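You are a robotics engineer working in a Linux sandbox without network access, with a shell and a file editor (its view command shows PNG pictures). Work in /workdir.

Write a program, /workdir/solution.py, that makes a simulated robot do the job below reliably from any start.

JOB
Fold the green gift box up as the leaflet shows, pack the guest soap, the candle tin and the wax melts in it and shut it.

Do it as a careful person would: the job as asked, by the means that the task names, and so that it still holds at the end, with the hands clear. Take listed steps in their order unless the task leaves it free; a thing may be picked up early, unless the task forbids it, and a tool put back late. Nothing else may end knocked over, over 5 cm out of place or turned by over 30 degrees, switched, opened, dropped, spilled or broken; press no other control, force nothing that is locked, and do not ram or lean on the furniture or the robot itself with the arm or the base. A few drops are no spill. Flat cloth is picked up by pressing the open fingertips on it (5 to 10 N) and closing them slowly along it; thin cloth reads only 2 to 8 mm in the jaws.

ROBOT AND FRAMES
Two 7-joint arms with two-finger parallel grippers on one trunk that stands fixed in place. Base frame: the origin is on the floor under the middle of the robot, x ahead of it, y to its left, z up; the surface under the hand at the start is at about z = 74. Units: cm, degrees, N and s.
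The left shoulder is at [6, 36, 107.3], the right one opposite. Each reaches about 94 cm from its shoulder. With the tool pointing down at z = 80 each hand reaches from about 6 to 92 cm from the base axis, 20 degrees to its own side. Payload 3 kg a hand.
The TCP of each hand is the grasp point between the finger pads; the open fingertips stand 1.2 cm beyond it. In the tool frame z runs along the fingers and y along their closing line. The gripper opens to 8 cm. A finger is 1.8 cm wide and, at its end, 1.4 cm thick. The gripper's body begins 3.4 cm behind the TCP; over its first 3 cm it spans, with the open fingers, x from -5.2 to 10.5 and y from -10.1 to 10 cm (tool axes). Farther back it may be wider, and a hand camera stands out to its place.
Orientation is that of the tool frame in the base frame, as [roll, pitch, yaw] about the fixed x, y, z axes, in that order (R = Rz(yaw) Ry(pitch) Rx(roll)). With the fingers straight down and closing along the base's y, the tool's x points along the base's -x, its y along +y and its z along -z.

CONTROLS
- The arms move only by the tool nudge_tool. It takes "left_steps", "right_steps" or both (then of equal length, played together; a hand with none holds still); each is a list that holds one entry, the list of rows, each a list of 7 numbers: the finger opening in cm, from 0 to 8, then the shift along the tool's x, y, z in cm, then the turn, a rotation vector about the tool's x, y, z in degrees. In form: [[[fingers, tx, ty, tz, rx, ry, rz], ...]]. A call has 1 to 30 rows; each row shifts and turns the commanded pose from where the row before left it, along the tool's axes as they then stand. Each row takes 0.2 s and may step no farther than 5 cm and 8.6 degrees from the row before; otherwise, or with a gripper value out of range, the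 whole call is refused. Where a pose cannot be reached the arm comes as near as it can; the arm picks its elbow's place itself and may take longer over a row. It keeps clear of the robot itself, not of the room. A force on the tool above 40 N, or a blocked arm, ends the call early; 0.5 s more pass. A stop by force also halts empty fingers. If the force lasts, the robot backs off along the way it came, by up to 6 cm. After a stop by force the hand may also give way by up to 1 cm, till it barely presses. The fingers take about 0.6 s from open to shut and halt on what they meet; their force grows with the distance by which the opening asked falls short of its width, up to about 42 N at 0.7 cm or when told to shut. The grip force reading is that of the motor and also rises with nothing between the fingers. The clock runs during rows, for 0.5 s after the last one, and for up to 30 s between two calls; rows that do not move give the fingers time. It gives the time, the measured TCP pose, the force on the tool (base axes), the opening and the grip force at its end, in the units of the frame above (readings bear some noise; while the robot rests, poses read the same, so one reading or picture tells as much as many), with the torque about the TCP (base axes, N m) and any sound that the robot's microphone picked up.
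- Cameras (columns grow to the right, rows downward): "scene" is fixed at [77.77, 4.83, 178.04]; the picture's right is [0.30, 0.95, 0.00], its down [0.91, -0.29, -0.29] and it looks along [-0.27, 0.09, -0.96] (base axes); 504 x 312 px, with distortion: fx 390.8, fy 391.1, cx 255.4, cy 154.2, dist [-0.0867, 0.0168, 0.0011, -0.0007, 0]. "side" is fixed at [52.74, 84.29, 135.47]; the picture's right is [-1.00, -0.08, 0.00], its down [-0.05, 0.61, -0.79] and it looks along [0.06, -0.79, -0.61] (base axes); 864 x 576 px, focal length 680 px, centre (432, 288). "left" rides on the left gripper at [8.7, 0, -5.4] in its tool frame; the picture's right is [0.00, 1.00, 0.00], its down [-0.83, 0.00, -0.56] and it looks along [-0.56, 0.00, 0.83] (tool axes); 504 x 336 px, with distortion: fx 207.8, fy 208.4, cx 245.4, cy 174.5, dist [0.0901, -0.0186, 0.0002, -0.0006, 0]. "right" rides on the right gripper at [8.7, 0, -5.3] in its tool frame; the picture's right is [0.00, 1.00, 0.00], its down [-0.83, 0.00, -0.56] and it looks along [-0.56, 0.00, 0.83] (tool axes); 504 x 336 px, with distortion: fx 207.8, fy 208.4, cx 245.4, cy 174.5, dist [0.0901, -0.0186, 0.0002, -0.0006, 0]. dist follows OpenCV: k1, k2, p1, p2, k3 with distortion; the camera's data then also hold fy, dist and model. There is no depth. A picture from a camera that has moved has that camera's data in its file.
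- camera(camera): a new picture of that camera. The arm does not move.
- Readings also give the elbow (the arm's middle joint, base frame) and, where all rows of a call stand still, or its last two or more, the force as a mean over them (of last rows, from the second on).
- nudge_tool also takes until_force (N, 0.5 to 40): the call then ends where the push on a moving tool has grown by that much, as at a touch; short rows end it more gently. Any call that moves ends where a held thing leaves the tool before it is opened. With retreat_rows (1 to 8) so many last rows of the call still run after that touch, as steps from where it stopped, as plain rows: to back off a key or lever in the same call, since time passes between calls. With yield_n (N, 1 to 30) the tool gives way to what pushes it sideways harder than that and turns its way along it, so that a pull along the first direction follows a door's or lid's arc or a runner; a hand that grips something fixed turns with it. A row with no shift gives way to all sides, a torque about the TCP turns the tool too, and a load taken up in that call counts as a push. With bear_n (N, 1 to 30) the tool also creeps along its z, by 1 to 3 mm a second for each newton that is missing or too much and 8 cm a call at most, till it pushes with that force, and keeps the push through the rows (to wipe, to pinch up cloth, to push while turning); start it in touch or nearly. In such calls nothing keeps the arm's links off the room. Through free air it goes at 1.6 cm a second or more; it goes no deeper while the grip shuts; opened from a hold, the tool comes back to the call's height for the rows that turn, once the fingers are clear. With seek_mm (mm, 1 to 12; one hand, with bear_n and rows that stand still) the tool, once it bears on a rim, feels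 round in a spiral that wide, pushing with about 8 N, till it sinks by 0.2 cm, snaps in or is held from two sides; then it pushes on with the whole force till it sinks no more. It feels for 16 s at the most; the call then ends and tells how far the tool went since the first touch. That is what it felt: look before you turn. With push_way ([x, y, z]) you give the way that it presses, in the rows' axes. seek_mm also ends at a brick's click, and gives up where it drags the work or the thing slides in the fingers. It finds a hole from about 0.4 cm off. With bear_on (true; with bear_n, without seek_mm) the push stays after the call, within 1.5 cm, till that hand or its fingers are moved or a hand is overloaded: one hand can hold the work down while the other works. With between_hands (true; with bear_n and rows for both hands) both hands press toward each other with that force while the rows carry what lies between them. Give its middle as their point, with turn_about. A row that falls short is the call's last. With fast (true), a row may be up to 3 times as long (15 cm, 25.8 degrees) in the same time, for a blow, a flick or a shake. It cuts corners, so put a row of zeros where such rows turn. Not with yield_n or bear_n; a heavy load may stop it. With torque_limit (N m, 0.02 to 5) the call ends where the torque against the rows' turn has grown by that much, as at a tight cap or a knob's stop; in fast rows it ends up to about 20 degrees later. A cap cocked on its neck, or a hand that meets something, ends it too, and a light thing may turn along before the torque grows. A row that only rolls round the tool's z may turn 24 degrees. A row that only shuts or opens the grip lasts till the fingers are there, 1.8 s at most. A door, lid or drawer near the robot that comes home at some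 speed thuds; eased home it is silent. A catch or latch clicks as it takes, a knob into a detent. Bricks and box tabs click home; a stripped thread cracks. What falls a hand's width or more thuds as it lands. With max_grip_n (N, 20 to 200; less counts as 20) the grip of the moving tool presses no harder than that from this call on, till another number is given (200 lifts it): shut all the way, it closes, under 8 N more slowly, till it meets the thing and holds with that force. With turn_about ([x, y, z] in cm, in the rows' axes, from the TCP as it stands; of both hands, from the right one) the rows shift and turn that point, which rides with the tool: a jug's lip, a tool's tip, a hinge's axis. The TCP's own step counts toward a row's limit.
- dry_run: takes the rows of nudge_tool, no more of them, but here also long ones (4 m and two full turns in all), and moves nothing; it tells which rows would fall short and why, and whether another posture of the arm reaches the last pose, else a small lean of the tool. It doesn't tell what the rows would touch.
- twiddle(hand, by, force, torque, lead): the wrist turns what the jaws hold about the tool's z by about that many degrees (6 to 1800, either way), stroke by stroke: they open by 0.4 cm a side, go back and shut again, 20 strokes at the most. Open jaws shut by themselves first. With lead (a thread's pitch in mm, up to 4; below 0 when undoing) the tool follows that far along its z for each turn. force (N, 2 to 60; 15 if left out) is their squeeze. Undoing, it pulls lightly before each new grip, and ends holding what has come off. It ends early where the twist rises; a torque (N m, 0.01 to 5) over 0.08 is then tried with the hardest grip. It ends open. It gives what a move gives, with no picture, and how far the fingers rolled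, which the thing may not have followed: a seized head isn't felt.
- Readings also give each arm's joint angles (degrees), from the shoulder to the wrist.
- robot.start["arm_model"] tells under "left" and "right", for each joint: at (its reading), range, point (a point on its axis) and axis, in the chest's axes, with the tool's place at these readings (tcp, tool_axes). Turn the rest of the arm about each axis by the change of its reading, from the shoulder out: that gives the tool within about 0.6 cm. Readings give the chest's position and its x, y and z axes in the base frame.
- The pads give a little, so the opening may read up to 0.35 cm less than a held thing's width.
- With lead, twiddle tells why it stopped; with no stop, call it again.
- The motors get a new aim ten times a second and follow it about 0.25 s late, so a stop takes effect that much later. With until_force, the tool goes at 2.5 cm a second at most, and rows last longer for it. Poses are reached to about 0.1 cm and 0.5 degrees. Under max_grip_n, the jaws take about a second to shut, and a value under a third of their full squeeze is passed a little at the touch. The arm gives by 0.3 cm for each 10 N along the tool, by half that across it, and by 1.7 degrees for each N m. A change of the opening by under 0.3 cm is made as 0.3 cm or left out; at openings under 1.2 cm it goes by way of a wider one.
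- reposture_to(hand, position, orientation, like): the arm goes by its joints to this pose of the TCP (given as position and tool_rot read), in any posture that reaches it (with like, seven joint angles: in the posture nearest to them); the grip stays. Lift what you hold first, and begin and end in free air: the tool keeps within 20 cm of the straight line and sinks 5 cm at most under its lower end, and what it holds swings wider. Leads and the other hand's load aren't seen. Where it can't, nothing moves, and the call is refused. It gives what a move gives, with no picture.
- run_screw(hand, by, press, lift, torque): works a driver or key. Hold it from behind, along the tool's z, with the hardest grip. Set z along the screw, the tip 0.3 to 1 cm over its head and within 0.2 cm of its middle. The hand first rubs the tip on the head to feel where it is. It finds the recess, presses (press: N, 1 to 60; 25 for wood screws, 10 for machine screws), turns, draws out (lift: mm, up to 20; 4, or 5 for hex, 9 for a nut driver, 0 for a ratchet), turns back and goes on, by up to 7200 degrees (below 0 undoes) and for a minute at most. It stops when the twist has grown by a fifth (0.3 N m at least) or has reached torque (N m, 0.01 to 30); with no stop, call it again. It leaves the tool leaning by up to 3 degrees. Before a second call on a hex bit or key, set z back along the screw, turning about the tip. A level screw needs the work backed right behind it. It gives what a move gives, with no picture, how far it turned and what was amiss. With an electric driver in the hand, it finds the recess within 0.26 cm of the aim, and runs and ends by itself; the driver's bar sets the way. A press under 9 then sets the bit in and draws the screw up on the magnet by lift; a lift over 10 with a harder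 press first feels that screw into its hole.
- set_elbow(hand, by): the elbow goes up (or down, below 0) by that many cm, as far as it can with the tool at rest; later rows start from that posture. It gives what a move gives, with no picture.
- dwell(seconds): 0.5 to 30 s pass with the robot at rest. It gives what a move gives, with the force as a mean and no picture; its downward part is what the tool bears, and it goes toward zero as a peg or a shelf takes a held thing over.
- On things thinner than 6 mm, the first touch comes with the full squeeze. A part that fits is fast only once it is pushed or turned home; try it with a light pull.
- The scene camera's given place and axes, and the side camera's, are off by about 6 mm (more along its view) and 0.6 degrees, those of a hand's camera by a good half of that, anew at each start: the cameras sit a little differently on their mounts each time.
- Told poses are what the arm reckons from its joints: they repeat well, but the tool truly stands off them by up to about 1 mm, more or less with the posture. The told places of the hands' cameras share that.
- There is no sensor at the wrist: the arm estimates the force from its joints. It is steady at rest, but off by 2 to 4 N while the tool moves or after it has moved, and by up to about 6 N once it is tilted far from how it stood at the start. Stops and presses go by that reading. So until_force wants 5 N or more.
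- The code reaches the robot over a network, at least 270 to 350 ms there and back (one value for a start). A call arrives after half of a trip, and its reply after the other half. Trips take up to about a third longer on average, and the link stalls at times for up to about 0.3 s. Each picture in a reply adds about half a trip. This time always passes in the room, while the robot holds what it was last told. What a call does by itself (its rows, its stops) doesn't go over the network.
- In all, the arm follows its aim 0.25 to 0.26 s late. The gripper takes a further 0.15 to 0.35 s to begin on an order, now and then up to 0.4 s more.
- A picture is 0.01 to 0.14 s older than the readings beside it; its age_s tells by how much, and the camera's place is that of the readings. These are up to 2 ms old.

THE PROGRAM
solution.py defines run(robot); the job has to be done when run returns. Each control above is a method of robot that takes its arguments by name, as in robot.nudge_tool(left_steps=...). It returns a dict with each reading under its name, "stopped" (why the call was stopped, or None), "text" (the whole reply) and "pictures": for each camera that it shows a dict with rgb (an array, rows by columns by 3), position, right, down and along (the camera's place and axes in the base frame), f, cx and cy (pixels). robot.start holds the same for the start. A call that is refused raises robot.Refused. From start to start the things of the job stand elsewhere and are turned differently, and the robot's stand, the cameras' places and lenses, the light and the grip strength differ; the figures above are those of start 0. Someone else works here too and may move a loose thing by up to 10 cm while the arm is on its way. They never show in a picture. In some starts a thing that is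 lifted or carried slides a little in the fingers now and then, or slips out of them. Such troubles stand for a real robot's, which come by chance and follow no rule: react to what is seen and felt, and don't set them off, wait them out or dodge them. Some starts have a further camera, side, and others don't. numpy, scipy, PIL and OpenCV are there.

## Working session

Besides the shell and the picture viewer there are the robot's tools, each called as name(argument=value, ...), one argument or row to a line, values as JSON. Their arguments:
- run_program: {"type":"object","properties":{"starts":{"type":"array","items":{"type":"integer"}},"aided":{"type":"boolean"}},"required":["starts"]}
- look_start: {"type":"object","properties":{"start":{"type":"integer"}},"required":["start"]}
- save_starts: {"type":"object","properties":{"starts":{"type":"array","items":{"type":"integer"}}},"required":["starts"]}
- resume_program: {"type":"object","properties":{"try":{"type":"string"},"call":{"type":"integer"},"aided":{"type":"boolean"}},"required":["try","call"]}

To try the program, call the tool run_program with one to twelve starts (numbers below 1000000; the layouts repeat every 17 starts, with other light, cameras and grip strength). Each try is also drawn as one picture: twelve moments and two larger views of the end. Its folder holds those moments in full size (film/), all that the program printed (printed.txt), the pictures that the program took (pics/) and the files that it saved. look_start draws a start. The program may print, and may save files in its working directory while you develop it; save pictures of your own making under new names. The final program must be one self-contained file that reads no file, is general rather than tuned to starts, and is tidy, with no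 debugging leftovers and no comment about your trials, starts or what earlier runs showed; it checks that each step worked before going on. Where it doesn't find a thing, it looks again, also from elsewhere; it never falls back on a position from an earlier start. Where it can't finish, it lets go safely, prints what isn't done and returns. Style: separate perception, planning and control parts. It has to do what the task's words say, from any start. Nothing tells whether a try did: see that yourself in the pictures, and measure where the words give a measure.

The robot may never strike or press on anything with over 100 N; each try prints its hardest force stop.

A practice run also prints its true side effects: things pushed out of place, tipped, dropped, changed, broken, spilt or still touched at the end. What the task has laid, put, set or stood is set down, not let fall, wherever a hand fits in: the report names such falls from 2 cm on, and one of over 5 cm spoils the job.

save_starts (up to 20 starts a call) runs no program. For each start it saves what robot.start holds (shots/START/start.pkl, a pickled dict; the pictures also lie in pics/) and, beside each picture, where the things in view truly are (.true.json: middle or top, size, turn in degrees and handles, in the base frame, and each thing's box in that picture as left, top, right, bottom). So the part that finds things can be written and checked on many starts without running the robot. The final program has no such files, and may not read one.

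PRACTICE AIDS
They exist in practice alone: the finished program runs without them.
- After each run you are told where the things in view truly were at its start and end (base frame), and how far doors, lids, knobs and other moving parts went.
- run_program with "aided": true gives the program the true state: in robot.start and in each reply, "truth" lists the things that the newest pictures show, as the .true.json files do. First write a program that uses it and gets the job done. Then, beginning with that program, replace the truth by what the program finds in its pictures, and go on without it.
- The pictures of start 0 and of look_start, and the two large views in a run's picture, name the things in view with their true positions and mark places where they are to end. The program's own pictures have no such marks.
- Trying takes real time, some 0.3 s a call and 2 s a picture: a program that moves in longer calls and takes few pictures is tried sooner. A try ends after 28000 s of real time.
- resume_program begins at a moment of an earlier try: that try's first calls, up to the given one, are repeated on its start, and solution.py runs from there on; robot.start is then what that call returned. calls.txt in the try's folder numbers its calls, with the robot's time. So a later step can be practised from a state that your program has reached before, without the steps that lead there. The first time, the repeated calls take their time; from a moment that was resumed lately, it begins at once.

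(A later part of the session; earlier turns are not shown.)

```bash
cd /workdir && cat src/5_skills.py
```

```text
# ---------------------------------------------------------------------------------------------
# Control: folding
# ---------------------------------------------------------------------------------------------

class Flap:
    """A panel on the rim of the blank, with the hand that folds it by its outer finger."""

    def __init__(self, arms, box, name, hand, hinge, outward, camera, width, lean=0.0, gain=1.0, binding=20):
        self.arms, self.hand, self.width, self.lean, self.gain = arms, hand, width, lean, gain
        self.angle, self.standing = box[name], box[name] > 55
        self.binding = binding  # N cm that the crease resists with when it is folded right over
        self.hinge = box.point([*hinge, 0])
        self.outward, self.camera = box.way(outward), box.way(camera)
        self.outer = np.sign(np.cross(DOWN, self.camera) @ self.outward)
        self.corner = HALF_FINGER if lean else 0.0
        self.straddle = width + 1.2

    def pad(self, grip):
        """The lower edge of the outer finger's pad, in the tool frame."""
        return np.array([self.corner, self.outer * grip / 2, TIP])

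    def pose(self, out, up, roll=0.0, grip=OPEN, inward=0.0, down=0.0, hold=0.0):
        """The aim for the pad's edge, measured from the hinge, as it pushes inward and down and
        the inner finger holds the blank down."""
        R = turn(np.cross(self.outward, UP), roll) @ tool_axes(
            DOWN * cos(self.lean) - self.camera * sin(self.lean), self.camera)
        pad = self.pad(grip)
        inner = [self.corner, -self.outer * (grip / 2 + 1.15), TIP]
        finger_give = inward / 60 if grip < OPEN else 0.0
        at = self.hinge + self.outward * (out - finger_give) + UP * up
        loads = [(pad, self.outward * inward + UP * down), (inner, UP * hold)]
        return self.arms.loaded(self.hand, Pose(at - R @ pad, R, grip), loads)

    def thrust(self, angle):
        """The force that the hand bears along the panel."""
        angle *= self.gain
        return self.arms.force(self.hand) @ (self.outward * cos(angle) + UP * sin(angle))

    def scooped(self, angle, thrust):
        """The pad wedged against the panel's cut edge, carrying it up by friction."""
        angle *= self.gain
        slant = angle - math.degrees(math.asin(min(1.9 * angle, 25) / self.width / thrust))
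        up = 0.18 + self.width * sin(angle) - CARD / 2 * cos(angle)
        roll = math.degrees(math.asin((up - 0.33) / 9.15))
        out = self.width * cos(angle) + CARD / 2 * sin(angle)
        return self.pose(out, up, roll, OPEN, thrust * cos(slant), thrust * sin(slant), 5)

    def bent(self, angle, pushing=True, clear=0.0):
        """The pad pushing the panel, once it stands off the table, to an angle."""
        moment = np.interp(angle, [20, 60, 138, 143], [24, 18, 18, self.binding]) if pushing else 0.0
        if angle <= 90:
            out = self.width * cos(angle) + CARD / 2 * sin(angle) + clear
            up = CARD / 2 + self.width * sin(angle) - CARD / 2 * cos(angle) - 0.9
            roll = np.interp(angle, [25, 70], [-3, 0])
            return self.pose(out, up, roll, self.straddle, moment / self.width / sin(angle), 2 * pushing)
        reach = self.width - 0.9
        out = reach * cos(angle) + CARD / 2 * sin(angle)
        up = CARD / 2 + reach * sin(angle) - CARD / 2 * cos(angle)
        return self.pose(out, up, 0, self.straddle, moment / reach * sin(angle), -moment / reach * cos(angle))

    def start(self):
        """The angle at which the pad takes the panel up for bending."""
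        return min(self.angle, 85) if self.standing else 18


def facing_flaps(arms, box, panel, hinge, width, middle, binding, twists=None):
    """Two panels across the blank from each other, with a hand brought over each."""
    flaps = [Flap(arms, box, name, hand, (side * hinge, middle + 2.3 * side), side * U, side * V, width, 24, 1, binding)
             for name, (hand, side) in zip(both(panel), HANDS.items())]
    arms.move({hand: [arms.aim[hand]._replace(R=box.R @ crosswise(hand, 24))] for hand in HANDS})
    arms.stand({hand: [box.pose((8 * side, middle + 7 * side, 15), crosswise(hand, 24), OPEN)]
                for hand, side in HANDS.items()}, twists)
    return flaps


def wings(arms, box):
    return facing_flaps(arms, box, 'wing', WING_HINGE, WING, WING_MIDDLE, 20)


def sides(arms, box):
    return facing_flaps(arms, box, 'side', SIDE_HINGE, WALL, -2, 55, {'left': 60, 'right': 5})


def lid_flap(arms, box):
    return Flap(arms, box, 'flap', 'left', (0, FLAP_HINGE), V, -U, FLAP)


def ends(arms, box):
    return [lid_flap(arms, box), Flap(arms, box, 'inner wall', 'right', (0, -14.1), -V, -U, 5.0, gain=1.2)]


def scoop(arms, flaps, thrust):
    """Break the creases of two opposite panels that lie flat, by squeezing their cut edges."""

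    def together(way, **options):
        arms.move({flap.hand: way(flap) for flap in flaps}, **options)

    together(lambda f: [f.pose(f.width + 0.85, 9, -4), f.pose(f.width + 0.85, 3, -4)])
    arms.settle()
    together(lambda f: [f.pose(f.width + 0.85, 0.8, -4)], step=1)
    together(lambda f: [f.pose(f.width + 0.85, -0.1, -4, down=3)], step=0.3)
    for flap in flaps:
        flap.hinge[2] += np.clip(arms.where(flap.hand, flap.pad(OPEN))[2] - 0.05 - flap.hinge[2], -0.2, 0.3)
    log('table', [f.hinge[2] for f in flaps])  #D
    together(lambda f: [f.pose(f.width + 0.85, 0.03, -4, down=4), f.pose(f.width, 0.03, -4, down=4),
                    f.pose(f.width, 0.03, -4, inward=8, down=4)], step=0.3)
    together(lambda f: [f.pose(f.width, 0.03, -1.7, OPEN, 8, 3, 3), f.pose(f.width, 0.03, -1.7, OPEN, thrust, 2, 6)],
         step=0.3, swing=1)
    asked = thrust + np.clip(thrust - np.mean([f.thrust(0) for f in flaps]), -4, 8)
    together(lambda f: [f.pose(f.width, 0.03, -1.7, OPEN, asked, 2, 6)])
    log('squeezed %.1f' % asked)  #D
    for angle in range(6, 43, 6):
        together(lambda f: [f.scooped(angle - 3, asked), f.scooped(angle, asked)])
        felt = [f.thrust(angle) for f in flaps]
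        log('scoop %d %.1f %.1f %.1f' % (angle, asked, *felt))  #D
        if min(felt) < 10 and angle <= 30:
            raise Setback('a finger slid off the edge of its panel')
        asked = np.clip(asked + 0.5 * (thrust - np.mean(felt) - angle / 30), thrust - 8, thrust + 9)
    together(lambda f: [f.pose(f.width + 0.85, f.width * sin(42 * f.gain), 12), f.pose(f.width + 0.85, 8)], step=0.8)
    log('scooped')  #D


def straddle(arms, flaps):
    """Put each hand's outer finger against the cut edge of its panel, scooped or standing."""

    def above(flap):
        out, up = (flap.width * cos(flap.start()) + 2.5, 6) if flap.standing else (flap.width + 1, 3)
        return [flap.pose(out, height, 0, flap.straddle) for height in (9, up)]

    arms.reach({f.hand: above(f) for f in flaps})
    arms.move({f.hand: [f.bent(f.start(), False, clear=2.3 if f.standing else 1), f.bent(f.start(), False)]
               for f in flaps}, step=0.7)


def bend(arms, flap, angle):
    """Fold a straddled panel over to an angle, and come back with it."""
    arms.move({flap.hand: [flap.bent(a) for a in [*np.arange(flap.start(), angle - 2, 5), angle]]}, step=1)
    log('bent')  #D
    if angle > 140:
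        wanted = flap.bent(angle, pushing=False)
        short = np.clip(arms.pose(flap.hand).p[2] - wanted.p[2], 0, 0.4)
        arms.move({flap.hand: [shifted(arms.aim[flap.hand], 1.3 * short * DOWN)] * 2}, step=0.2)
        log('short %.2f' % short)  #D
    arms.move({flap.hand: [flap.bent(a, False) for a in [*np.arange(angle, 92, -8), 90]]}, step=1)
    flap.standing = True


def bend_pair(arms, flaps, angle, enough):
    """Fold two opposite panels in turn; the idle hand keeps the blank from sliding."""
    straddle(arms, flaps)
    for flap, idle in zip(flaps, flaps[::-1]):
        if flap.angle < enough:
            if idle.standing:
                arms.move({idle.hand: [idle.pose(CARD / 2, idle.width - 3.6, 0, idle.straddle)]}, step=0.7)
            bend(arms, flap, angle)
    arms.move({f.hand: [f.pose(3, f.width - 1.5, 0, f.straddle), f.pose(3, 10, 0, f.straddle)] for f in flaps}, step=1)
    log('released')  #D


def hold_down(arms, box, hand, v, force):
    """Pin the blank to the table with the open fingers."""
    arms.reach({hand: [box.pose((0, v, z), lengthwise(), OPEN) for z in (10, 2.3)]})
    if not arms.touch(hand, 3):
        raise Setback('the %s hand did not meet the blank' % hand)
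    arms.bear(hand, force, keep=True)


def fold_ear(arms, box, hand, side):
    """Swing an ear round into the box and squeeze it against its side wall."""
    end, wide = HANDS[hand], 6.5

    def pad(inward, beyond, grip=wide, z=3.5):
        at = (side * (SIDE_HINGE - inward + grip / 2), end * (EAR_HINGE + beyond), z + 0.34)
        return box.pose(at, crosswise(hand, 22), grip, (-HALF_FINGER, 0, TIP))

    def swung(angle, reach=4.4):
        lag = np.interp(angle, [60, 110], [1.3, 0])
        return pad(reach * sin(angle) - CARD / 2 * cos(angle) - lag, reach * cos(angle) + CARD / 2 * sin(angle))

    arms.reach({hand: [pad(-4.6, 4.2, 1.5, z) for z in (7.3, 6.2)]})
    arms.move({hand: [pad(-4.6, 4.2, 1.5)] * 2 + [swung(a) for a in range(10, 121, 10)] + [pad(3.3, -4)]}, step=1)
    arms.move({hand: [pad(1.05, -4, 1.2)] * 4}, step=0.4)
    log('ear squeezed')  #D
    arms.move({hand: [pad(3.6, -4)] * 3 + [swung(a) for a in (120, 100, 80, 65)]}, step=1)
    arms.lift(6, hand)


def fold_ears(arms, box, hand, ear, enough):
    """Turn a pair of ears in with one hand while the other, its elbow out of the way, pins the blank."""
    other, v = ('right', -13.5) if hand == 'left' else ('left', 12.5)
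    arms.stand({hand: [box.pose((0, 18 * HANDS[hand], 16), crosswise(hand, 10), OPEN)],
                other: [box.pose((0, v, 16), lengthwise(), OPEN)]}, {other: 15})
    hold_down(arms, box, other, v, 15)
    for name in ('near', 'far'):
        if box[name + ' ' + ear] < enough:
            fold_ear(arms, box, hand, SIDES[name])


def raise_front(arms, box):
    """With the floor pinned, lift the front panels by their scooped end to crease the front wall."""

    def outer_pad(v, z, lean):
        return box.pose((0, v, z), lengthwise(lean), 6.0, (0, -3, TIP))

    hold_down(arms, box, 'left', 9, 20)
    arms.reach({'right': [outer_pad(-20, 9, 14), outer_pad(-20, 2.5, 14)]})
    arms.move({'right': [outer_pad(*w) for w in (
        (-20, 0.6, 14), (-18.6, 0.6, 14), (-17.7, 1.4, 18), (-16.2, 2.8, 22), (-14.5, 4.3, 22),
        (-13, 5.5, 22), (-11, 6.8, 22), (-8.7, 7.5, 22))]}, step=0.5)
    log('front up')  #D
    arms.move({'right': [outer_pad(-15, 7.5, 22), outer_pad(-18, 12, 12)]}, step=1)


def press_back_ears(arms, box):
    """Pin the box by the tops of its back ears, which also draws both sides upright."""

    def tips(z, grip):
        return box.pose((0, 8.6, z), crosswise('left', 12), grip)

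    arms.stand({'left': [box.pose((0, 14, 18), crosswise('left'), OPEN)]})
    arms.reach({'left': [tips(11, OPEN), tips(6.8, OPEN)]})
    arms.move({'left': [tips(5.5, OPEN), tips(5.2, 7.5), tips(4.9, 7.0)]}, step=0.3)
    for grip in (7.0, 6.2, 5.4):
        arms.bear('left', 15, grip, keep=True)
        log('ears pressed')  #D


def front_jaws(box, z, grip, v=-8.3):
    """The right hand's jaws astride the finished front wall."""
    return box.pose((0, v, z), lengthwise(), grip)


def roll_front(arms, box):
    """Push the front wall up and roll the inner wall over the ears and down behind it. The finger
    first presses close to the wall's top, so that both creases of the roll-over take their share."""

    def pad(side, v, z, lean, grip):
        return box.pose((0, v, z), lengthwise(lean), grip, (0, side * grip / 2, TIP))

    inner, outer = partial(pad, 1), partial(pad, -1)
    if box['inner wall'] < 40:
        arms.reach({'right': [inner(-17, 12, 20, 5.3), inner(-17.5, 6.8, 20, 5.3)]})
        arms.move({'right': [inner(-9.5, 6.8, 20, 5.3), inner(-7.2, 6.6, 20, 5.3)]}, step=0.6)
        log('over')  #D
        arms.move({'right': [inner(-6.9, z, 20, 5.3) for z in (5.3, 4.4, 4.4)]}, step=0.25)
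    else:
        arms.reach({'right': [outer(-14, 10, 20, OPEN), outer(-14, 3.7, 20, OPEN)]})
        arms.move({'right': [outer(-9.2, 3.7, 20, OPEN)] + [outer(-9.3, 3.7, 20, 3.0)] * 4}, step=0.5)
    log('(pressed')  #D
    for place in ((-6.6, 4.1, 10, 3.4), (-6.2, 3.9, 0, 2.8), (-5.4, 3, 0, 3.5), (-5.6, 1.8, 0, 3.3),
                  (-6.4, 1.4, 0, 2.4), (-7.2, 1.4, 0, 1.6)):
        arms.move({'right': [inner(*place)] * 2}, step=0.4)
        log(str(place))  #D


def click_tabs(arms, box):
    """Shut the jaws on the front wall, which brings its tabs over their slots; then bear on it with
    the palm while the jaws slacken and only guide it."""
    level = box.local(arms.where('right'))[1]
    arms.move({'right': [front_jaws(box, 1.5, 1.6, level)] + [front_jaws(box, 1.5, 0.0, level)] * 4}, step=0.4)
    log('centred')  #D
    for force in (18, 24, 30, 30):
        for push, grip in ((5, 1.25), (5, 0.0), (force, 0.0), (force, 1.25)):
            arms.bear('right', push, grip)
            log('tabs %d %.1f' % (push, grip))  #D
        if arms.clicks >= 2:
            arms.bear('right', 22, 1.6)
            log('seated')  #D
            break
    arms.grip('right', OPEN)


def pinch_front(arms, box):
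    """Hold the box by its front wall."""
    arms.reach({'right': [front_jaws(box, 12, 3.5), front_jaws(box, 6.5, 3.5)]})
    arms.move({'right': [front_jaws(box, 1.3, 3.5)] + [front_jaws(box, 1.3, 0.0)] * 4}, step=1)
    log('front pinched')  #D


def lock_front(arms, box):
    """Stand the front wall up, roll it over the ears and click its two tabs home."""
    press_back_ears(arms, box)
    roll_front(arms, box)
    arms.lift(8, 'left')
    click_tabs(arms, box)


def crease_flap(arms, box, angle):
    flap = lid_flap(arms, box)
    straddle(arms, [flap])
    bend(arms, flap, angle)
    arms.move({'left': [flap.pose(3.4, 2.4, 0, flap.straddle)]}, step=1)
    log('flap creased')  #D


def lift_lid(arms, box, fold):
    """Lift the lid by its flap, which rests at the angle fold, to crease the back wall."""

    def jaws(rise, grip, beyond=0.0):
        def way(angle):
            return np.array([0, cos(angle), sin(angle)])
        at = END_HINGE * V + CARD / 2 * UP + (WALL + LID) * way(rise) + (2.2 + beyond) * way(rise + fold)
        return box.pose(at, lengthwise(rise + fold - 90), grip)

    arms.reach({'left': [jaws(0, 4.0, 4), jaws(0, 4.0)]}, step=1)
    arms.grip('left', 0.0)
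    log('flap pinched')  #D
    arms.move({'left': [jaws(rise, 0.0) for rise in range(4, 61, 4)]}, step=1.5)
    log('lifted')  #D
    arms.move({'left': [jaws(rise, 0.0) for rise in range(56, 23, -4)]}, step=1.5)
    arms.move({'left': [jaws(24, 4.0)] * 3 + [jaws(24, 4.0, 7)]})
    log('lid let go')  #D


def behind_lid(box, v, z):
    return box.pose((0, v, z), crosswise('left', 32), OPEN, (-HALF_FINGER, 0, TIP))


def pushing_lid(box, rise):
    """The left fingertips behind the lid while it rises with the back wall."""
    reach = np.interp(rise, [30, 90], [20, 17.5])
    return behind_lid(box, END_HINGE + reach * cos(rise), CARD / 2 + reach * sin(rise))


def raise_back(arms, box):
    """Push the lid from behind until the back wall stands, and let it spring back."""
    arms.reach({'left': [behind_lid(box, 37, 20), behind_lid(box, 37, 5)]})
    arms.move({'left': [behind_lid(box, 28.5, 3.4)]}, step=1)
    arms.move({'left': [pushing_lid(box, rise) for rise in range(10, 101, 5)]}, step=1.5)
    log('back up')  #D
    arms.move({'left': [pushing_lid(box, rise) for rise in range(95, 29, -5)]}, step=2)
    log('back let go')  #D


def crease_back(arms, box):
    """Crease the lid's flap, lift the lid by it and crease the back wall; the front wall is held."""
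    pinch_front(arms, box)
    fold = box['flap']
    if fold < 45:
        crease_flap(arms, box, 120)
        fold = 62
    if box['back wall'] < 4:
        lift_lid(arms, box, fold)
    raise_back(arms, box)
    arms.move({'left': [behind_lid(box, 36, 12)]})
    arms.grip('right', 4)


def on_lid(angle, reach, off=0.0):
    """A point on the outside of the lid, which stands at an angle to the upright back wall."""
    off += CARD / 2
    return np.array([0, END_HINGE - reach * sin(angle) + off * cos(angle),
                     CARD / 2 + WALL + reach * cos(angle) + off * sin(angle)])


def cradle(box, angle, twist=90):
    """One left fingertip on the lid; as the lid comes down, the other backs up the back wall."""
    span, at = 7.1, on_lid(angle, 6.5 + 2.5 * cos(twist))
    lean = min(32, math.degrees(math.acos((END_HINGE + CARD / 2 - at[1]) / span)))
    at += (on_lid(angle, 0, FINGER * sin(twist)) - on_lid(angle, 0)) * max(0, sin(90 - angle - lean))
    return box.pose(at - U * span / 2 * cos(twist), crosswise('left', lean) @ turn(UP, -twist), span,
                    (-HALF_FINGER * cos(twist), -span / 2, TIP))


def before_lid(box, v, z, edge):
    """The upper (-1) or lower (1) edge of the right fingertips, which come from the box's front."""
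    return box.pose((0, v, z), crosswise('right', 38), OPEN, (edge * HALF_FINGER, 0, TIP))


def press_home(arms, box):
    """Press the lid's front edge down; tells whether it went as low as the walls."""
    arms.move({'right': [before_lid(box, -6.5, 5.15, 1)] * 2}, step=0.2, until_force=20)
    home = arms.where('right', (HALF_FINGER, 0, TIP))[2] < TABLE + WALL + 0.9
    log('pressed', home)  #D
    arms.lift(3, 'right')
    return home


def press_again(arms, box):
    """Press home a lid that already has its wings and its flap in the box."""
    arms.stand({'right': [before_lid(box, -10, 14, 1)]})
    arms.reach({'right': [before_lid(box, -6, 11, 1)]})
    return press_home(arms, box)


def shut_lid(arms, box):
    """Swing the lid over with the left hand; the right holds the box, then tucks the flap in."""
    front = partial(before_lid, box)

    def both_fingers(angle, reach):
        return box.pose(on_lid(angle, reach), crosswise('left', 32), 7.1, (-HALF_FINGER, 0, TIP))

    arms.stand({'left': [behind_lid(box, 37, 27)], 'right': [front(-14, 15, 1)]})
    arms.reach({'left': [behind_lid(box, 37, 9), behind_lid(box, 28, 7)], 'right': [front(-8.5, 8, 1)]})
    arms.move({'right': [front(-8.5, 6.3, 1)]}, step=0.7)
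    if not arms.touch('right', 1.8):
        raise Setback('the right hand did not meet the front wall')
    arms.bear('right', 16, keep=True)
    arms.move({'left': [pushing_lid(box, rise) for rise in range(30, 91, 5)]}, step=1.5)
    arms.move({'left': [both_fingers(angle, np.interp(angle, [20, 42], [12, 9])) for angle in range(6, 43, 4)]}, step=1)
    log('lid 42')  #D
    arms.move({'left': [cradle(box, 42, twist) for twist in range(6, 91, 6)]}, step=1)
    log('pivoted')  #D
    arms.reach({'right': [front(-8.8, 6.2, 1), front(-14.5, 8.2, -1), front(-14.5, 10.2, -1)]}, step=0.7)
    log('hold off')  #D
    arms.move({'left': [cradle(box, angle) for angle in range(45, 73, 3)]}, step=0.4)
    log('lid 72')  #D
    for v, z in ((-11.5, 10.2), (-10.2, 9.4), (-9.3, 7.9), (-8.2, 7.4), (-7.2, 6.9)):
        arms.move({'right': [front(v, z, -1)]}, step=0.4)
        log('tuck')  #D
    arms.move({'left': [cradle(box, 79)], 'right': [front(-7.45, 6.8, -1)]}, step=0.15)
    log('lid 79')  #D
    arms.move({'right': [front(-12, 7.5, -1)]}, step=1)
    log('off')  #D
    arms.move({'left': [cradle(box, 85)]}, step=0.2, until_force=18)
    log('lid 85')  #D
    arms.move({'right': [front(-12, 10, 1), front(-6.5, 10, 1), front(-6.5, 8.3, 1)]}, step=1.5)
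    arms.move({'right': [front(-6.5, 5.6, 1)]}, step=0.25, until_force=12)
    log('lid 90')  #D
    arms.move({'left': [shifted(arms.aim['left'], box.way(way)) for way in (0.6 * V + UP, 2 * V + 8 * UP)]}, step=1)
    return press_home(arms, box)


# ---------------------------------------------------------------------------------------------
# Control: carrying
# ---------------------------------------------------------------------------------------------

def cross_over(arms, pose):
    """Take the right hand up, and over everything on the table, to above a pose."""
    for start in (arms.aim['right'], pose):
        rise = TABLE + OVER_ALL + TIP - start.p[2]
        if start is pose or rise > 3:
            arms.swing('right', shifted(start, rise * UP))


def drag(arms, box, goal):
    """Slide the blank along the table with the left fingertips, which slip on it, most of all as they turn."""
    aside = Frame(goal.origin[0], min(goal.origin[1], box.origin[1]) - 28, 0)
    cross_over(arms, aside.pose((0, 0, 0), lengthwise(), OPEN))
    v = 9 if box.angles else 6
    hold_down(arms, box, 'left', v, 12)
    start, shift, twist = arms.aim['left'], 1.1 * (goal.point(v * V) - box.point(v * V)), wrapped(goal.yaw - box.yaw)
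    twist = np.clip(1.8 * twist + np.clip(twist, -4, 4), -45, 45)
    way = [Pose(start.p + part * shift, turn(UP, part * twist) @ start.R, OPEN) for part in (0.02, 0.06, 1)]
    arms.move({'left': way}, step=0.8, swing=2, bear_n=12)
    log('dragged')  #D


def hover(arms, grasp, z):
    """Bring the open right hand over an item, from above everything else if it has far to go."""
    aim, goal = arms.aim['right'], grasp.pose(z, grasp.opening)
    if np.linalg.norm((goal.p - aim.p)[:2]) > 5 or abs(wrist_angle('right', goal.R) - wrist_angle('right', aim.R)) > 20:
        cross_over(arms, goal)
    arms.reach({'right': [goal]}, step=3)


def holds(arms, name):
    return arms.laden() and abs(arms.width('right') - ITEMS[name].width) < 0.6


def pick(arms, grasp, floor):
    """Come down round an item and grip it gently."""
    z = floor + GRASP_HEIGHT
    if arms.move({'right': [grasp.pose(z, grasp.opening)]}, step=0.5, until_force=8):
        raise Setback('the fingers came down on something')
    arms.move({'right': [grasp.pose(z)] * 7}, max_grip_n=20)
    log('gripped')  #D
    if not holds(arms, grasp.name):
        raise Setback('the %s is not squarely in the jaws' % grasp.name)


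def carry(arms, name, route):
    arms.move({'right': route[:1]}, step=1)
    arms.reach({'right': route[1:]}, step=2, swing=6)
    log('carried')  #D
    if not holds(arms, name):
        raise Setback('the %s slipped out of the jaws' % name)


def put(arms, grasp, floor):
    """Lower the held item until it stands, and let it go."""
    z = floor + GRASP_HEIGHT
    arms.move({'right': [grasp.pose(z - 0.4)]}, step=0.3, until_force=6)
    log('down')  #D
    if arms.where('right')[2] > TABLE + z + 1.2:
        raise Setback('the %s came down on something' % grasp.name)
    opening = ITEMS[grasp.name].width + 0.9
    arms.grip('right', opening)
    arms.move({'right': [grasp.pose(OVER_WALLS + 1, opening)]}, step=1.5)


# ---------------------------------------------------------------------------------------------
# Control: standing back
# ---------------------------------------------------------------------------------------------

def let_go(arms):
    """Set down whatever item is held, let go of the card and draw the fingers straight back."""
    if arms.laden():
        with suppress(Setback):
            arms.touch('right', max(0.3, arms.where('right')[2] - TABLE - 0.5))
        with suppress(Setback):
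            arms.grip('right', min(OPEN, arms.width('right') + 1))
    else:
        for hand in HANDS:
            with suppress(Setback):
                if 0.15 < arms.width(hand) < 4.2:
                    arms.grip(hand, OPEN)
    for hand in reversed(HANDS):
        with suppress(Setback):
            if arms.where(hand)[2] < TABLE + 12:
                arms.move({hand: [shifted(arms.aim[hand], -5 * arms.aim[hand].R[:, 2])]}, step=1.5)


def stand_back(arms, frame, views):
    """Draw the hands up and apart along a frame's v, and then to their places for looking."""
    if frame.local(arms.where('right'))[1] < -24:
        cross_over(arms, views['right'])
    ways = {}
    for hand, view in views.items():
        aim, side = arms.aim[hand], HANDS[hand]
        _, out, up = frame.local(view.p) - frame.local(aim.p)
        ways[hand] = [shifted(aim, frame.way((0, side * np.clip(side * by, 0, 9), max(0, up)))) for by in (0, out)]
    arms.roam(ways, max_grip_n=200)
    arms.swing('right', views['right'])
    arms.stand({hand: [view] for hand, view in views.items()})
```

```bash
cd /workdir && cat src/6_job.py src/dev_log.py
```

```text
# ---------------------------------------------------------------------------------------------
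# The job: looking
# ---------------------------------------------------------------------------------------------

def looking(tilt):
    """Fingers tilted toward the robot, so that the camera looks more nearly straight down."""
    return tool_axes([-sin(tilt), 0, -cos(tilt)], -U)


class Eyes:
    """Brings the cameras to where they see well and keeps the scene up to date."""

    def __init__(self, arms, scene):
        self.arms, self.scene = arms, scene
        self.mounts, self.calibrated = {hand: np.zeros(6) for hand in HANDS}, False

    def take(self, *cameras):
        return [Picture(camera, self.arms.picture(camera), self.mounts.get(camera, np.zeros(6))) for camera in cameras]

    def survey(self, first_pictures):
        """Find the blank, the table's edge and the leaflet's stand."""
        scene, cameras = self.scene, ('scene', *HANDS)
        pictures = [Picture(camera, first_pictures[camera]) for camera in cameras]
        for view in [None, (45, 20), (60, 34), (40, 34)]:
            if view:
                self.arms.stand({hand: [Frame(view[0], side * view[1], 0).pose((0, 0, 36), lengthwise(), OPEN)]
                                 for hand, side in HANDS.items()})
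                pictures = self.take(*cameras)
            box = fit_box(find_box(Box(60, 5, 0), pictures, 28, range(-180, 180, 6), 2), pictures, (2, 1, 0.6))
            if np.mean(agreement(box, pictures, 1)) > 0.3:
                scene.box = box
                scene.table_edge = scene.table_edge or find_table_edge(pictures, box)
                scene.leaflet = scene.leaflet or find_leaflet(pictures, box)
                if scene.table_edge and scene.leaflet:
                    return
        raise Unfinished('the box, the leaflet or the edge of the table cannot be seen')

    def calibrate(self):
        """Measure how the hands' cameras sit, from two views of the flat blank by each."""
        pictures = self.look()
        frame = self.facing(self.scene.box)
        self.arms.move({hand: [frame.pose((2 * side, 11 + 19 * side, 20), crosswise(hand), OPEN)]
                        for hand, side in HANDS.items()})
        pictures, mounts = pictures + self.take(*HANDS), dict(self.mounts)
        box = fit_box(self.scene.box, pictures, (2, 1, 0.5, 0.3), mounts)
        log('calibrated %.2f' % np.mean(agreement(box, pictures)), mounts)  #D
        if np.mean(agreement(box, pictures)) < 0.8:
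            raise Setback('the two views of the blank disagree')
        self.mounts, self.calibrated, self.scene.box = mounts, True, box

    @staticmethod
    def facing(box):
        """The box's frame, as far as the hands can turn with it."""
        return Frame(*box.origin[:2], np.clip(wrapped(box.yaw), -30, 30))

    def look(self, expected=None):
        """Stand back and see how the box and the items round it lie, given how the box should be."""
        scene = self.scene
        guesses = [expected, scene.box] if expected else [scene.box]
        hinges = [hinge for hinge in PANELS if hinge in guesses[0].angles and guesses[0][hinge] != scene.box[hinge]]
        u, z, axes = (5, 23, looking(20)) if guesses[0].angles else (-2, 20, looking(10))
        left = (u, 22, 29) if guesses[0]['lid'] > 60 else (u, 37, 27) if guesses[0]['back wall'] > 10 else (u, 22, z)
        for shift in [(0, 0), (4, 2), (-4, -2)]:
            frame = self.facing(guesses[0]).offset(*shift)
            stand_back(self.arms, frame, {'left': frame.pose(left, axes, OPEN),
                                          'right': frame.pose((u, -12, z), axes, OPEN)})
            pictures = self.take(*HANDS)
            box = follow_box(guesses, pictures, hinges)
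            seen(box, pictures)  #D
            if np.mean(agreement(box, pictures, 0.4 if self.calibrated else 1)) > 0.65:
                scene.move_box(box)
                self.note_items(pictures[1], [name for name in ITEMS if box['lid'] < 20 or not scene.inside(name)])
                return pictures
            found = find_box(box, pictures + self.take('scene'), 24, range(-60, 61, 6), 2)
            guesses = [guess.at(*found.origin[:2], found.yaw) for guess in guesses]
            hinges = [hinge for hinge in PANELS if guesses[0].angles.get(hinge, 0) >= LOW]
        raise Unfinished('the box cannot be made out')

    def note_items(self, picture, names):
        """Take note of where a picture shows these items; forget one that it should show and doesn't."""
        items = self.scene.items
        sightings = find_items(picture, self.scene.table_edge, self.scene.box, items)
        for name in names:
            if name in sightings:
                items[name] = sightings[name]
            elif name in items and in_view(picture, name, items[name]):
                del items[name]
        seen_items(self.scene, sightings)  #D

    def glance(self, *names):
        """Look with the right hand, from where it is, at these items and at those outside the box."""
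        self.note_items(*self.take('right'), [name for name in ITEMS if name in names or not self.scene.inside(name)])

    def search_items(self):
        """Look over the right hand's side of the table until every item has been seen."""
        scene, near = self.scene, self.scene.table_edge + 17
        for x, y, axes in [(near, -22, looking(10)), (66, -26, looking(0)), (near, -36, looking(10)), (58, -12, looking(0))]:
            if len(scene.items) < len(ITEMS):
                cross_over(self.arms, Frame(x, y, 0).pose((0, 0, 0), axes, OPEN))
                self.glance()


# ---------------------------------------------------------------------------------------------
# The job: its steps
# ---------------------------------------------------------------------------------------------

Fold = namedtuple('Fold', 'what hinges rests slack action')  # rests: the angles that the hinges spring back to

FOLDS = [
    Fold('break the creases of the wings', both('wing'), (18, 18), 1,
         lambda arms, box, again: scoop(arms, wings(arms, box), 24 + 2 * again)),
    Fold('stand the wings up', both('wing'), (90, 90), 5,
         lambda arms, box, again: bend_pair(arms, wings(arms, box), 164 + 2 * again, 85)),
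    Fold('break the creases of the sides', both('side'), (18, 18), 1,
         lambda arms, box, again: scoop(arms, sides(arms, box), 24 + 2 * again)),
    Fold('stand the sides up', both('side'), (78, 78), 10,
         lambda arms, box, again: bend_pair(arms, sides(arms, box), 148 + 2 * again, 68)),
    Fold('turn the back ears in', both('back ear'), (88, 88), 16,
         lambda arms, box, again: fold_ears(arms, box, 'left', 'back ear', 72)),
    Fold('turn the front ears in', both('front ear'), (88, 88), 16,
         lambda arms, box, again: fold_ears(arms, box, 'right', 'front ear', 72)),
    Fold('break the creases of the flap and the inner wall', ['flap', 'inner wall'], (19, 9), 1,
         lambda arms, box, again: scoop(arms, ends(arms, box), 24 + 2 * again)),
    Fold('crease the front wall', ['front wall'], (39,), 19,
         lambda arms, box, again: raise_front(arms, box))]


class Job:
    """Does the steps in turn, and repeats each until the cameras show that it has worked."""

    def __init__(self, robot):
        self.robot, self.arms, self.scene = robot, Arms(robot), Scene()
        self.eyes = Eyes(self.arms, self.scene)
        self.shoulder = self.arms.linkage['right'].points[0]
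        self.lid_felt_home = False

    def do(self):
        self.prepare()
        self.fold()
        self.pack()
        self.shut()

    def not_done(self):
        scene = self.scene
        steps = [('fold the box', scene.box and scene.box.locked and scene.box['back wall'] >= 20),
                 *(('pack the ' + name, scene.packed(name)) for name in ITEMS),
                 ('shut the box', self.is_shut())]
        return [step for step, done in steps if not done]

    def attempt(self, action):
        """Tells whether an action ran to its end; if it didn't, the hands have let go."""
        try:
            action()
            return True
        except (Setback, self.robot.Refused) as setback:
            print('Setback: %s' % setback)
            log('SETBACK ' + str(setback)[:100])  #D
            let_go(self.arms)
            return False

    def repeat(self, what, done, action, expected=lambda: None, tries=3, passable=None):
        """Act and look, until the step is done; expected gives the box as the action should leave it."""
        for again in range(tries):
            if done():
                return
            stage(self, what, again)  #D
            self.attempt(lambda: action(again))
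            if not self.attempt(lambda: self.eyes.look(expected())):
                self.eyes.look(expected())
        if not (passable or done)():
            raise Unfinished('could not ' + what)

    def prepare(self):
        eyes = self.eyes
        eyes.survey(self.robot.start['pictures'])
        self.repeat('measure how the cameras sit', lambda: eyes.calibrated, lambda _: eyes.calibrate())

    def bring_within_reach(self):
        """Slide the blank to where both hands can work on it."""
        scene, place = self.scene, work_place(self.scene)

        def slide(_):
            self.clear(lambda: lane(scene.box, place))
            drag(self.arms, scene.box, place)

        self.repeat('bring the blank within reach', lambda: lies_at(scene.box, place), slide,
                    lambda: scene.box.at(*place.origin[:2], place.yaw), tries=5, passable=lambda: workable(scene))

    def make(self, fold):
        """Make a fold. One that stays too low for the cameras counts as made once the hands have felt it."""
        scene, rests = self.scene, dict(zip(fold.hinges, fold.rests))
        shows = max(fold.rests) >= LOW

        def action(again):
            if not (scene.box.angles and workable(scene)):
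                self.bring_within_reach()
            self.clear(lambda: lane(scene.box, scene.box))
            fold.action(self.arms, scene.box, again)
            if not shows:
                scene.box = scene.box.folded(rests)

        self.repeat(fold.what, lambda: all(scene.box[hinge] >= rests[hinge] - fold.slack for hinge in rests), action,
                    lambda: scene.box.folded(rests) if shows else None)

    def fold(self):
        arms, scene = self.arms, self.scene
        for fold in FOLDS:
            self.make(fold)
        self.repeat('lock the front wall', lambda: scene.box.locked, lambda _: lock_front(arms, scene.box),
                    lambda: scene.box.with_tabs_in() if arms.clicks >= 2 else
                    scene.box.folded(dict.fromkeys(['front wall', 'inner wall', *both('side')], 88)))
        self.repeat('crease the back wall', lambda: scene.box['back wall'] >= 20, lambda _: crease_back(arms, scene.box),
                    lambda: scene.box.folded({'back wall': 33, 'flap': 61}))

    def pack(self):
        self.repeat('pack the box', lambda: all(map(self.scene.packed, ITEMS)), lambda _: self.pack_next(), tries=12)

    def shut(self):
        scene = self.scene

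        def action(_):
            self.lid_felt_home = False
            self.lid_felt_home = (press_again if self.lid_within(20) else shut_lid)(self.arms, scene.box)

        self.repeat('shut the lid', self.is_shut, action,
                    lambda: scene.box.folded({'back wall': 88, 'lid': 92, 'flap': 88}), tries=4)

    def lid_within(self, angle):
        return self.scene.box['back wall'] + self.scene.box['lid'] > 180 - angle

    def is_shut(self):
        """The last few degrees are felt, for they hardly change the box's outline."""
        return self.lid_felt_home and self.lid_within(12)

    def clear(self, ground):
        """Move aside the items that lie on some ground, which is given as a function."""
        scene = self.scene

        def park_all(_):
            self.eyes.search_items()
            for name in sorted(in_the_way(scene, ground()), key=self.room, reverse=True):
                if name in scene.items:
                    self.park(name, ground())

        self.repeat('find the items and clear them out of the way',
                    lambda: len(scene.items) == len(ITEMS) and not in_the_way(scene, ground()), park_all, tries=5)

    def room(self, name):
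        return plan_grasp(self.scene, name, self.shoulder)[1]

    def park(self, name, keep_clear):
        self.move_item(name, lambda grasp: plan_parking(self.scene, grasp, keep_clear))

    def pack_next(self):
        """Put the next item in the box, or first move it or its neighbour to where it can be taken."""
        scene = self.scene
        self.eyes.search_items()
        name = min((name for name in ITEMS if not scene.packed(name)), key=lambda name: name not in scene.items)
        if name not in scene.items:
            raise Setback('the %s is nowhere to be seen' % name)
        frame, keep_clear = scene.items[name], [Block(scene.box, 12, 16, 9)]
        beside = [other for other, at in scene.items.items()
                  if other != name and at.distance(frame) < 10 and not scene.inside(other)]
        if lean_to_reach(frame, self.shoulder):
            self.park(name, keep_clear)
        elif beside and self.room(name) < 0.4:
            self.park(max(beside + [name], key=self.room), keep_clear)
        else:
            self.move_item(name, lambda grasp: plan_packing(scene, grasp))

    def move_item(self, name, plan_target):
        arms, scene = self.arms, self.scene
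        grasp = self.close_in(name)
        target = plan_target(grasp)
        if target is None:
            raise Setback('there is no room for the %s' % name)
        route = plan_route(scene, grasp, target)
        floor, new_floor = (scene.box.floor_under(hold.spot) for hold in (grasp, target))
        pick(arms, grasp, floor)
        del scene.items[name]
        try:
            carry(arms, name, route)
            put(arms, target, new_floor)
        except Setback:
            if holds(arms, name):
                carry(arms, name, [arms.aim['right']._replace(p=np.r_[arms.aim['right'].p[:2], route[-1].p[2]])] + route[::-1])
                put(arms, grasp, floor)
            raise
        scene.items[name] = target.spot

    def close_in(self, name):
        """Come down over an item, looking at it on the way; returns the grasp for it."""
        scene = self.scene
        grasp, _ = plan_grasp(scene, name, self.shoulder)
        for last, z in zip((0, 16, 8, 8, 8), (16, 8, 8, 8, 8)):
            hover(self.arms, grasp, z)
            self.eyes.glance(name)
            if name not in scene.items:
                raise Setback('the %s is no longer there' % name)
            before, (grasp, _) = grasp, plan_grasp(scene, name, self.shoulder, grasp.spot.yaw)
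            if z == last and grasp.spot.distance(before.spot) < 1 and abs(grasp.spot.yaw - before.spot.yaw) < 16:
                hover(self.arms, grasp, z)
                return grasp
        raise Setback('the %s does not keep still' % name)


def run(robot):
    job = Job(robot)
    try:
        job.do()
        print('The box is folded, packed and shut.')
    except (Unfinished, Setback, robot.Refused) as trouble:
        print('Stopped: %s. Not done: %s.' % (trouble, ', '.join(job.not_done())))
        log('STOPPED %s' % trouble)  #D
        let_go(job.arms)


import builtins, pickle, time, traceback
np.set_printoptions(precision=2, suppress=True, linewidth=200)
_f=open('log.txt','w'); _q=open('q.txt','w'); TRUTH={}; DEV={'n':0,'arms':None,'job':None,'pics':[]}
NAMES={'right side':'far side','left side':'near side','lid flap':'flap','right lid wing':'far wing','left lid wing':'near wing','right front ear':'far front ear','left front ear':'near front ear','right back ear':'far back ear','left back ear':'near back ear'}
def _ab(k): return ''.join(w[0] for w in k.split()).upper().replace('FW','Fw' if k=='far wing' else 'FW').replace('NW','Nw')
def _note(r):
    t=r.get('truth')
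    if t:
        for x in (t['things'] if isinstance(t,dict) else t):
            k=x['name'].replace('green gift box ',''); TRUTH[NAMES.get(k,k)]=dict(x,n=DEV['n'])
def true_box():
    b=TRUTH['green gift box']; return Box(b['centre'][0],b['centre'][1],b['yaw'],{k:v['now'] for k,v in TRUTH.items() if 'now' in v and abs(v['now'])>2})
def say(*a): builtins.print(*a,file=_f,flush=True)
def _ang(d): return ' '.join('%s=%.0f'%(_ab(k),v) for k,v in sorted(d.items()) if abs(v)>0.4)
def log(tag,*more):
    a=DEV['arms']
    if 'green gift box' in TRUTH:
        B=true_box(); b=TRUTH['green gift box']
        tail=_ang({k:v['now'] for k,v in TRUTH.items() if 'now' in v and v['n']==DEV['n']})+f" {b['centre'][:2]} {b['yaw']} {b['tilt']}"
    else: B=DEV['job'].scene.box or Frame(0,0,0); tail=''
    say(tag,*more,*[f"{h[0]}{B.local(a.where(h))} F{np.round(B.R.T@a.force(h))} g{a.width(h):.1f}" for h in HANDS],tail,'#%d'%DEV['n'])
def seen(box,pics):
    t=''
    if 'green gift box' in TRUTH:
        T=true_box(); t='err %s %.1f '%((box.origin-T.origin)[:2],box.yaw-T.yaw)+_ang({k:box[k]-v['now'] for k,v in TRUTH.items() if 'now' in v and v['n']>=DEV['n']-2 and abs(box[k]-v['now'])>4})
    say('SEEN %.2f'%np.mean(agreement(box,pics)),box.origin[:2],'%.1f'%box.yaw,'LOCKED'*box.locked,_ang(box.angles),t,'#%d'%DEV['n'])
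def seen_items(scene,sightings):
    o=[]
    for n,f in scene.items.items():
        t=TRUTH.get(n); e='' if not t else ' e%.1f/%.0f'%(np.hypot(*(f.origin-t['centre'])[:2]),0 if ITEMS[n].round else wrapped(f.yaw-t['yaw'],180))
        o.append('%s%s%s %.0f%s'%(n[0],'*'*(n in sightings),scene.box.local(f.origin)[:2] if scene.inside(n) else f.origin[:2],f.yaw,e))
    say('ITEMS',*o,'#%d'%DEV['n'])
def stage(job,what,again):
    say('==',what,again,'#%d'%DEV['n'],'t=%.0f'%job.arms.readings['clock'])
    pickle.dump(dict(mounts=job.eyes.mounts,box=_box(job.scene.box),edge=job.scene.table_edge,leaflet=_fr(job.scene.leaflet),items={n:_fr(f) for n,f in job.scene.items.items()},clicks=job.arms.clicks,grips={h:p.grip for h,p in job.arms.aim.items()}),open('state%d.pkl'%DEV['n'],'wb'))
def _fr(f): return (*map(float,f.origin[:2]),f.yaw)
def _box(b): return (*_fr(b),{k:float(v) for k,v in b.angles.items()},b.locked)
class Spy:
    def __init__(s,robot):
        s._r=robot; s.start=dict(robot.start); s.Refused=robot.Refused; s.elbow=0
        if 'arm_model' not in s.start: s.start.update(MODEL)
        _note(s.start)
    def __getattr__(s,name):
        def call(**k):
            r=getattr(s._r,name)(**k); DEV['n']+=1; old={n:TRUTH[n]['centre'] for n in (*ITEMS,'green gift box') if n in TRUTH}; _note(r)
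            for n,c in old.items():
                d=np.array(TRUTH[n]['centre'])-c
                if np.linalg.norm(d)>2 and min(np.linalg.norm(DEV['arms'].where(h)-c) for h in HANDS)>9: say('MOVED',n,d,'#%d'%DEV['n'])
            if r.get('stopped') and 'as was asked' not in r['stopped']: say('STOP',r['stopped'][:200],'#%d'%DEV['n'])
            if r.get('heard'): say('HEARD',r['heard'],'#%d'%DEV['n'])
            e=r.get('right_elbow')
            if e: _q.write('%d %s %s %s\n'%(DEV['n'],name,*['%s e%s p%s'%(np.round(r[h+'_joint angles']).astype(int).tolist(),np.round(r[h+'_elbow']).astype(int).tolist(),np.round(r[h+'_position']).astype(int).tolist()) for h in HANDS])); _q.flush()
            if e and e[1]<-40 and e[1]<s.elbow-2: say('ELBOW',e,'#%d'%DEV['n'])
            if e: s.elbow=e[1]
            if name=='camera': pickle.dump(dict(camera=k['camera'],data=r['pictures'][k['camera']],truth={k:dict(v) for k,v in TRUTH.items()}),open('pic%d.pkl'%DEV['n'],'wb'))
            return r
        return call
_nud=Arms._nudge
def _n(s,paths,options):
    st=_nud(s,paths,options)
    for h in paths:
        if np.linalg.norm(s.pose(h).p-s.aim[h].p)>0.8 and np.linalg.norm(s.force(h))<8: say('OFF',h,s.pose(h).p-s.aim[h].p,np.array(s.joints(h)).round(),'#%d'%DEV['n'])
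    if st and 'out of reach' in st: say('SHORT',st[:200],'#%d'%DEV['n'])
    return st
Arms._nudge=_n
_job=Job.__init__
def _j(s,robot):
    _job(s,robot); DEV['job']=s; DEV['arms']=s.arms
    STATE=STATES[min(STATES,key=lambda t:abs(t-robot.start['clock']))] if STATES and robot.start['clock']>1 else None
    if STATE:
        c=s.scene; c.box=Box(*STATE['box']); c.table_edge=STATE['edge']; c.leaflet=Frame(*STATE['leaflet']); c.items={n:Frame(*f) for n,f in STATE['items'].items()}
        s.eyes.mounts={h:np.array(m) for h,m in STATE['mounts'].items()}; s.eyes.calibrated=STATE['cal']; s.arms.clicks=STATE['clicks']; s.eyes.survey=lambda *a:None
        for h,g in STATE['grips'].items(): s.arms.aim[h]=s.arms.aim[h]._replace(grip=g)
Job.__init__=_j
_run=run
def run(robot):
    t=time.time()
    try: _run(Spy(robot))
    except Exception: say(traceback.format_exc()); raise
    log('END t=%.0f real=%.0f'%(DEV['arms'].readings['clock'],time.time()-t))
MODEL={'arm_model': {'left': {'at': [26.3, 17.86, 4.78, 101.19, -1.69, 60.98, 31.65], 'range': [[-164.0, 164.0], [-99.0, 99.0], [-164.0, 164.0], [6.0, 174.0], [-164.0, 164.0], [-33.0, 179.0], [-209.0, 119.0]], 'point': [[6.0, 36.0, 0.0], [6.0, 36.0, 0.0], [14.69, 31.71, 30.08], [21.4, 27.62, 27.56], [53.52, 8.1, 16.16], [53.52, 8.1, 16.16], [61.02, 3.48, 5.47]], 'axis': [[0.0, 0.0, -1.0], [0.443, 0.8965, 0.0], [-0.2749, 0.1359, -0.9518], [0.5126, 0.8583, -0.0256], [-0.7446, 0.4591, 0.4846], [0.5249, 0.8511, 0.0002], [-0.0007, 0.0002, 1.0]], 'slides': [False, False, False, False, False, False, False], 'tcp': [61.02, 3.48, -4.53], 'tool_axes': [[-1.0, 0.0003, -0.0007], [0.0003, 1.0, -0.0002], [0.0007, -0.0002, -1.0]]}, 'right': {'at': [-18.23, -11.81, 0.48, 142.41, 0.11, 49.37, -17.89], 'range': [[-164.0, 164.0], [-99.0, 99.0], [-164.0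, 164.0], [6.0, 174.0], [-164.0, 164.0], [-33.0, 179.0], [-209.0, 119.0]], 'point': [[6.0, -36.0, 0.0], [6.0, -36.0, 0.0], [-0.15, -33.98, 30.93], [7.55, -36.44, 32.62], [40.42, -47.0, 13.9], [40.42, -47.0, 13.9], [48.8, -49.7, 3.21]], 'axis': [[0.0, 0.0, 1.0], [0.3128, 0.9498, 0.0], [-0.1945, 0.064, 0.9788], [0.3051, 0.9523, -0.0017], [0.7228, -0.2327, -0.6507], [0.3062, 0.952, -0.0003], [0.0006, -0.0005, -1.0]], 'slides': [False, False, False, False, False, False, False], 'tcp': [48.81, -49.71, -6.79], 'tool_axes': [[-1.0, -0.001, -0.0006], [-0.001, 1.0, -0.0005], [0.0006, -0.0005, -1.0]]}}, 'chest axes': [[1.0, 0.0, 0.0], [0.0, 1.0, 0.0], [0.0, 0.0, 1.0]], 'chest position': [0.0, -0.0, 107.32]}
```

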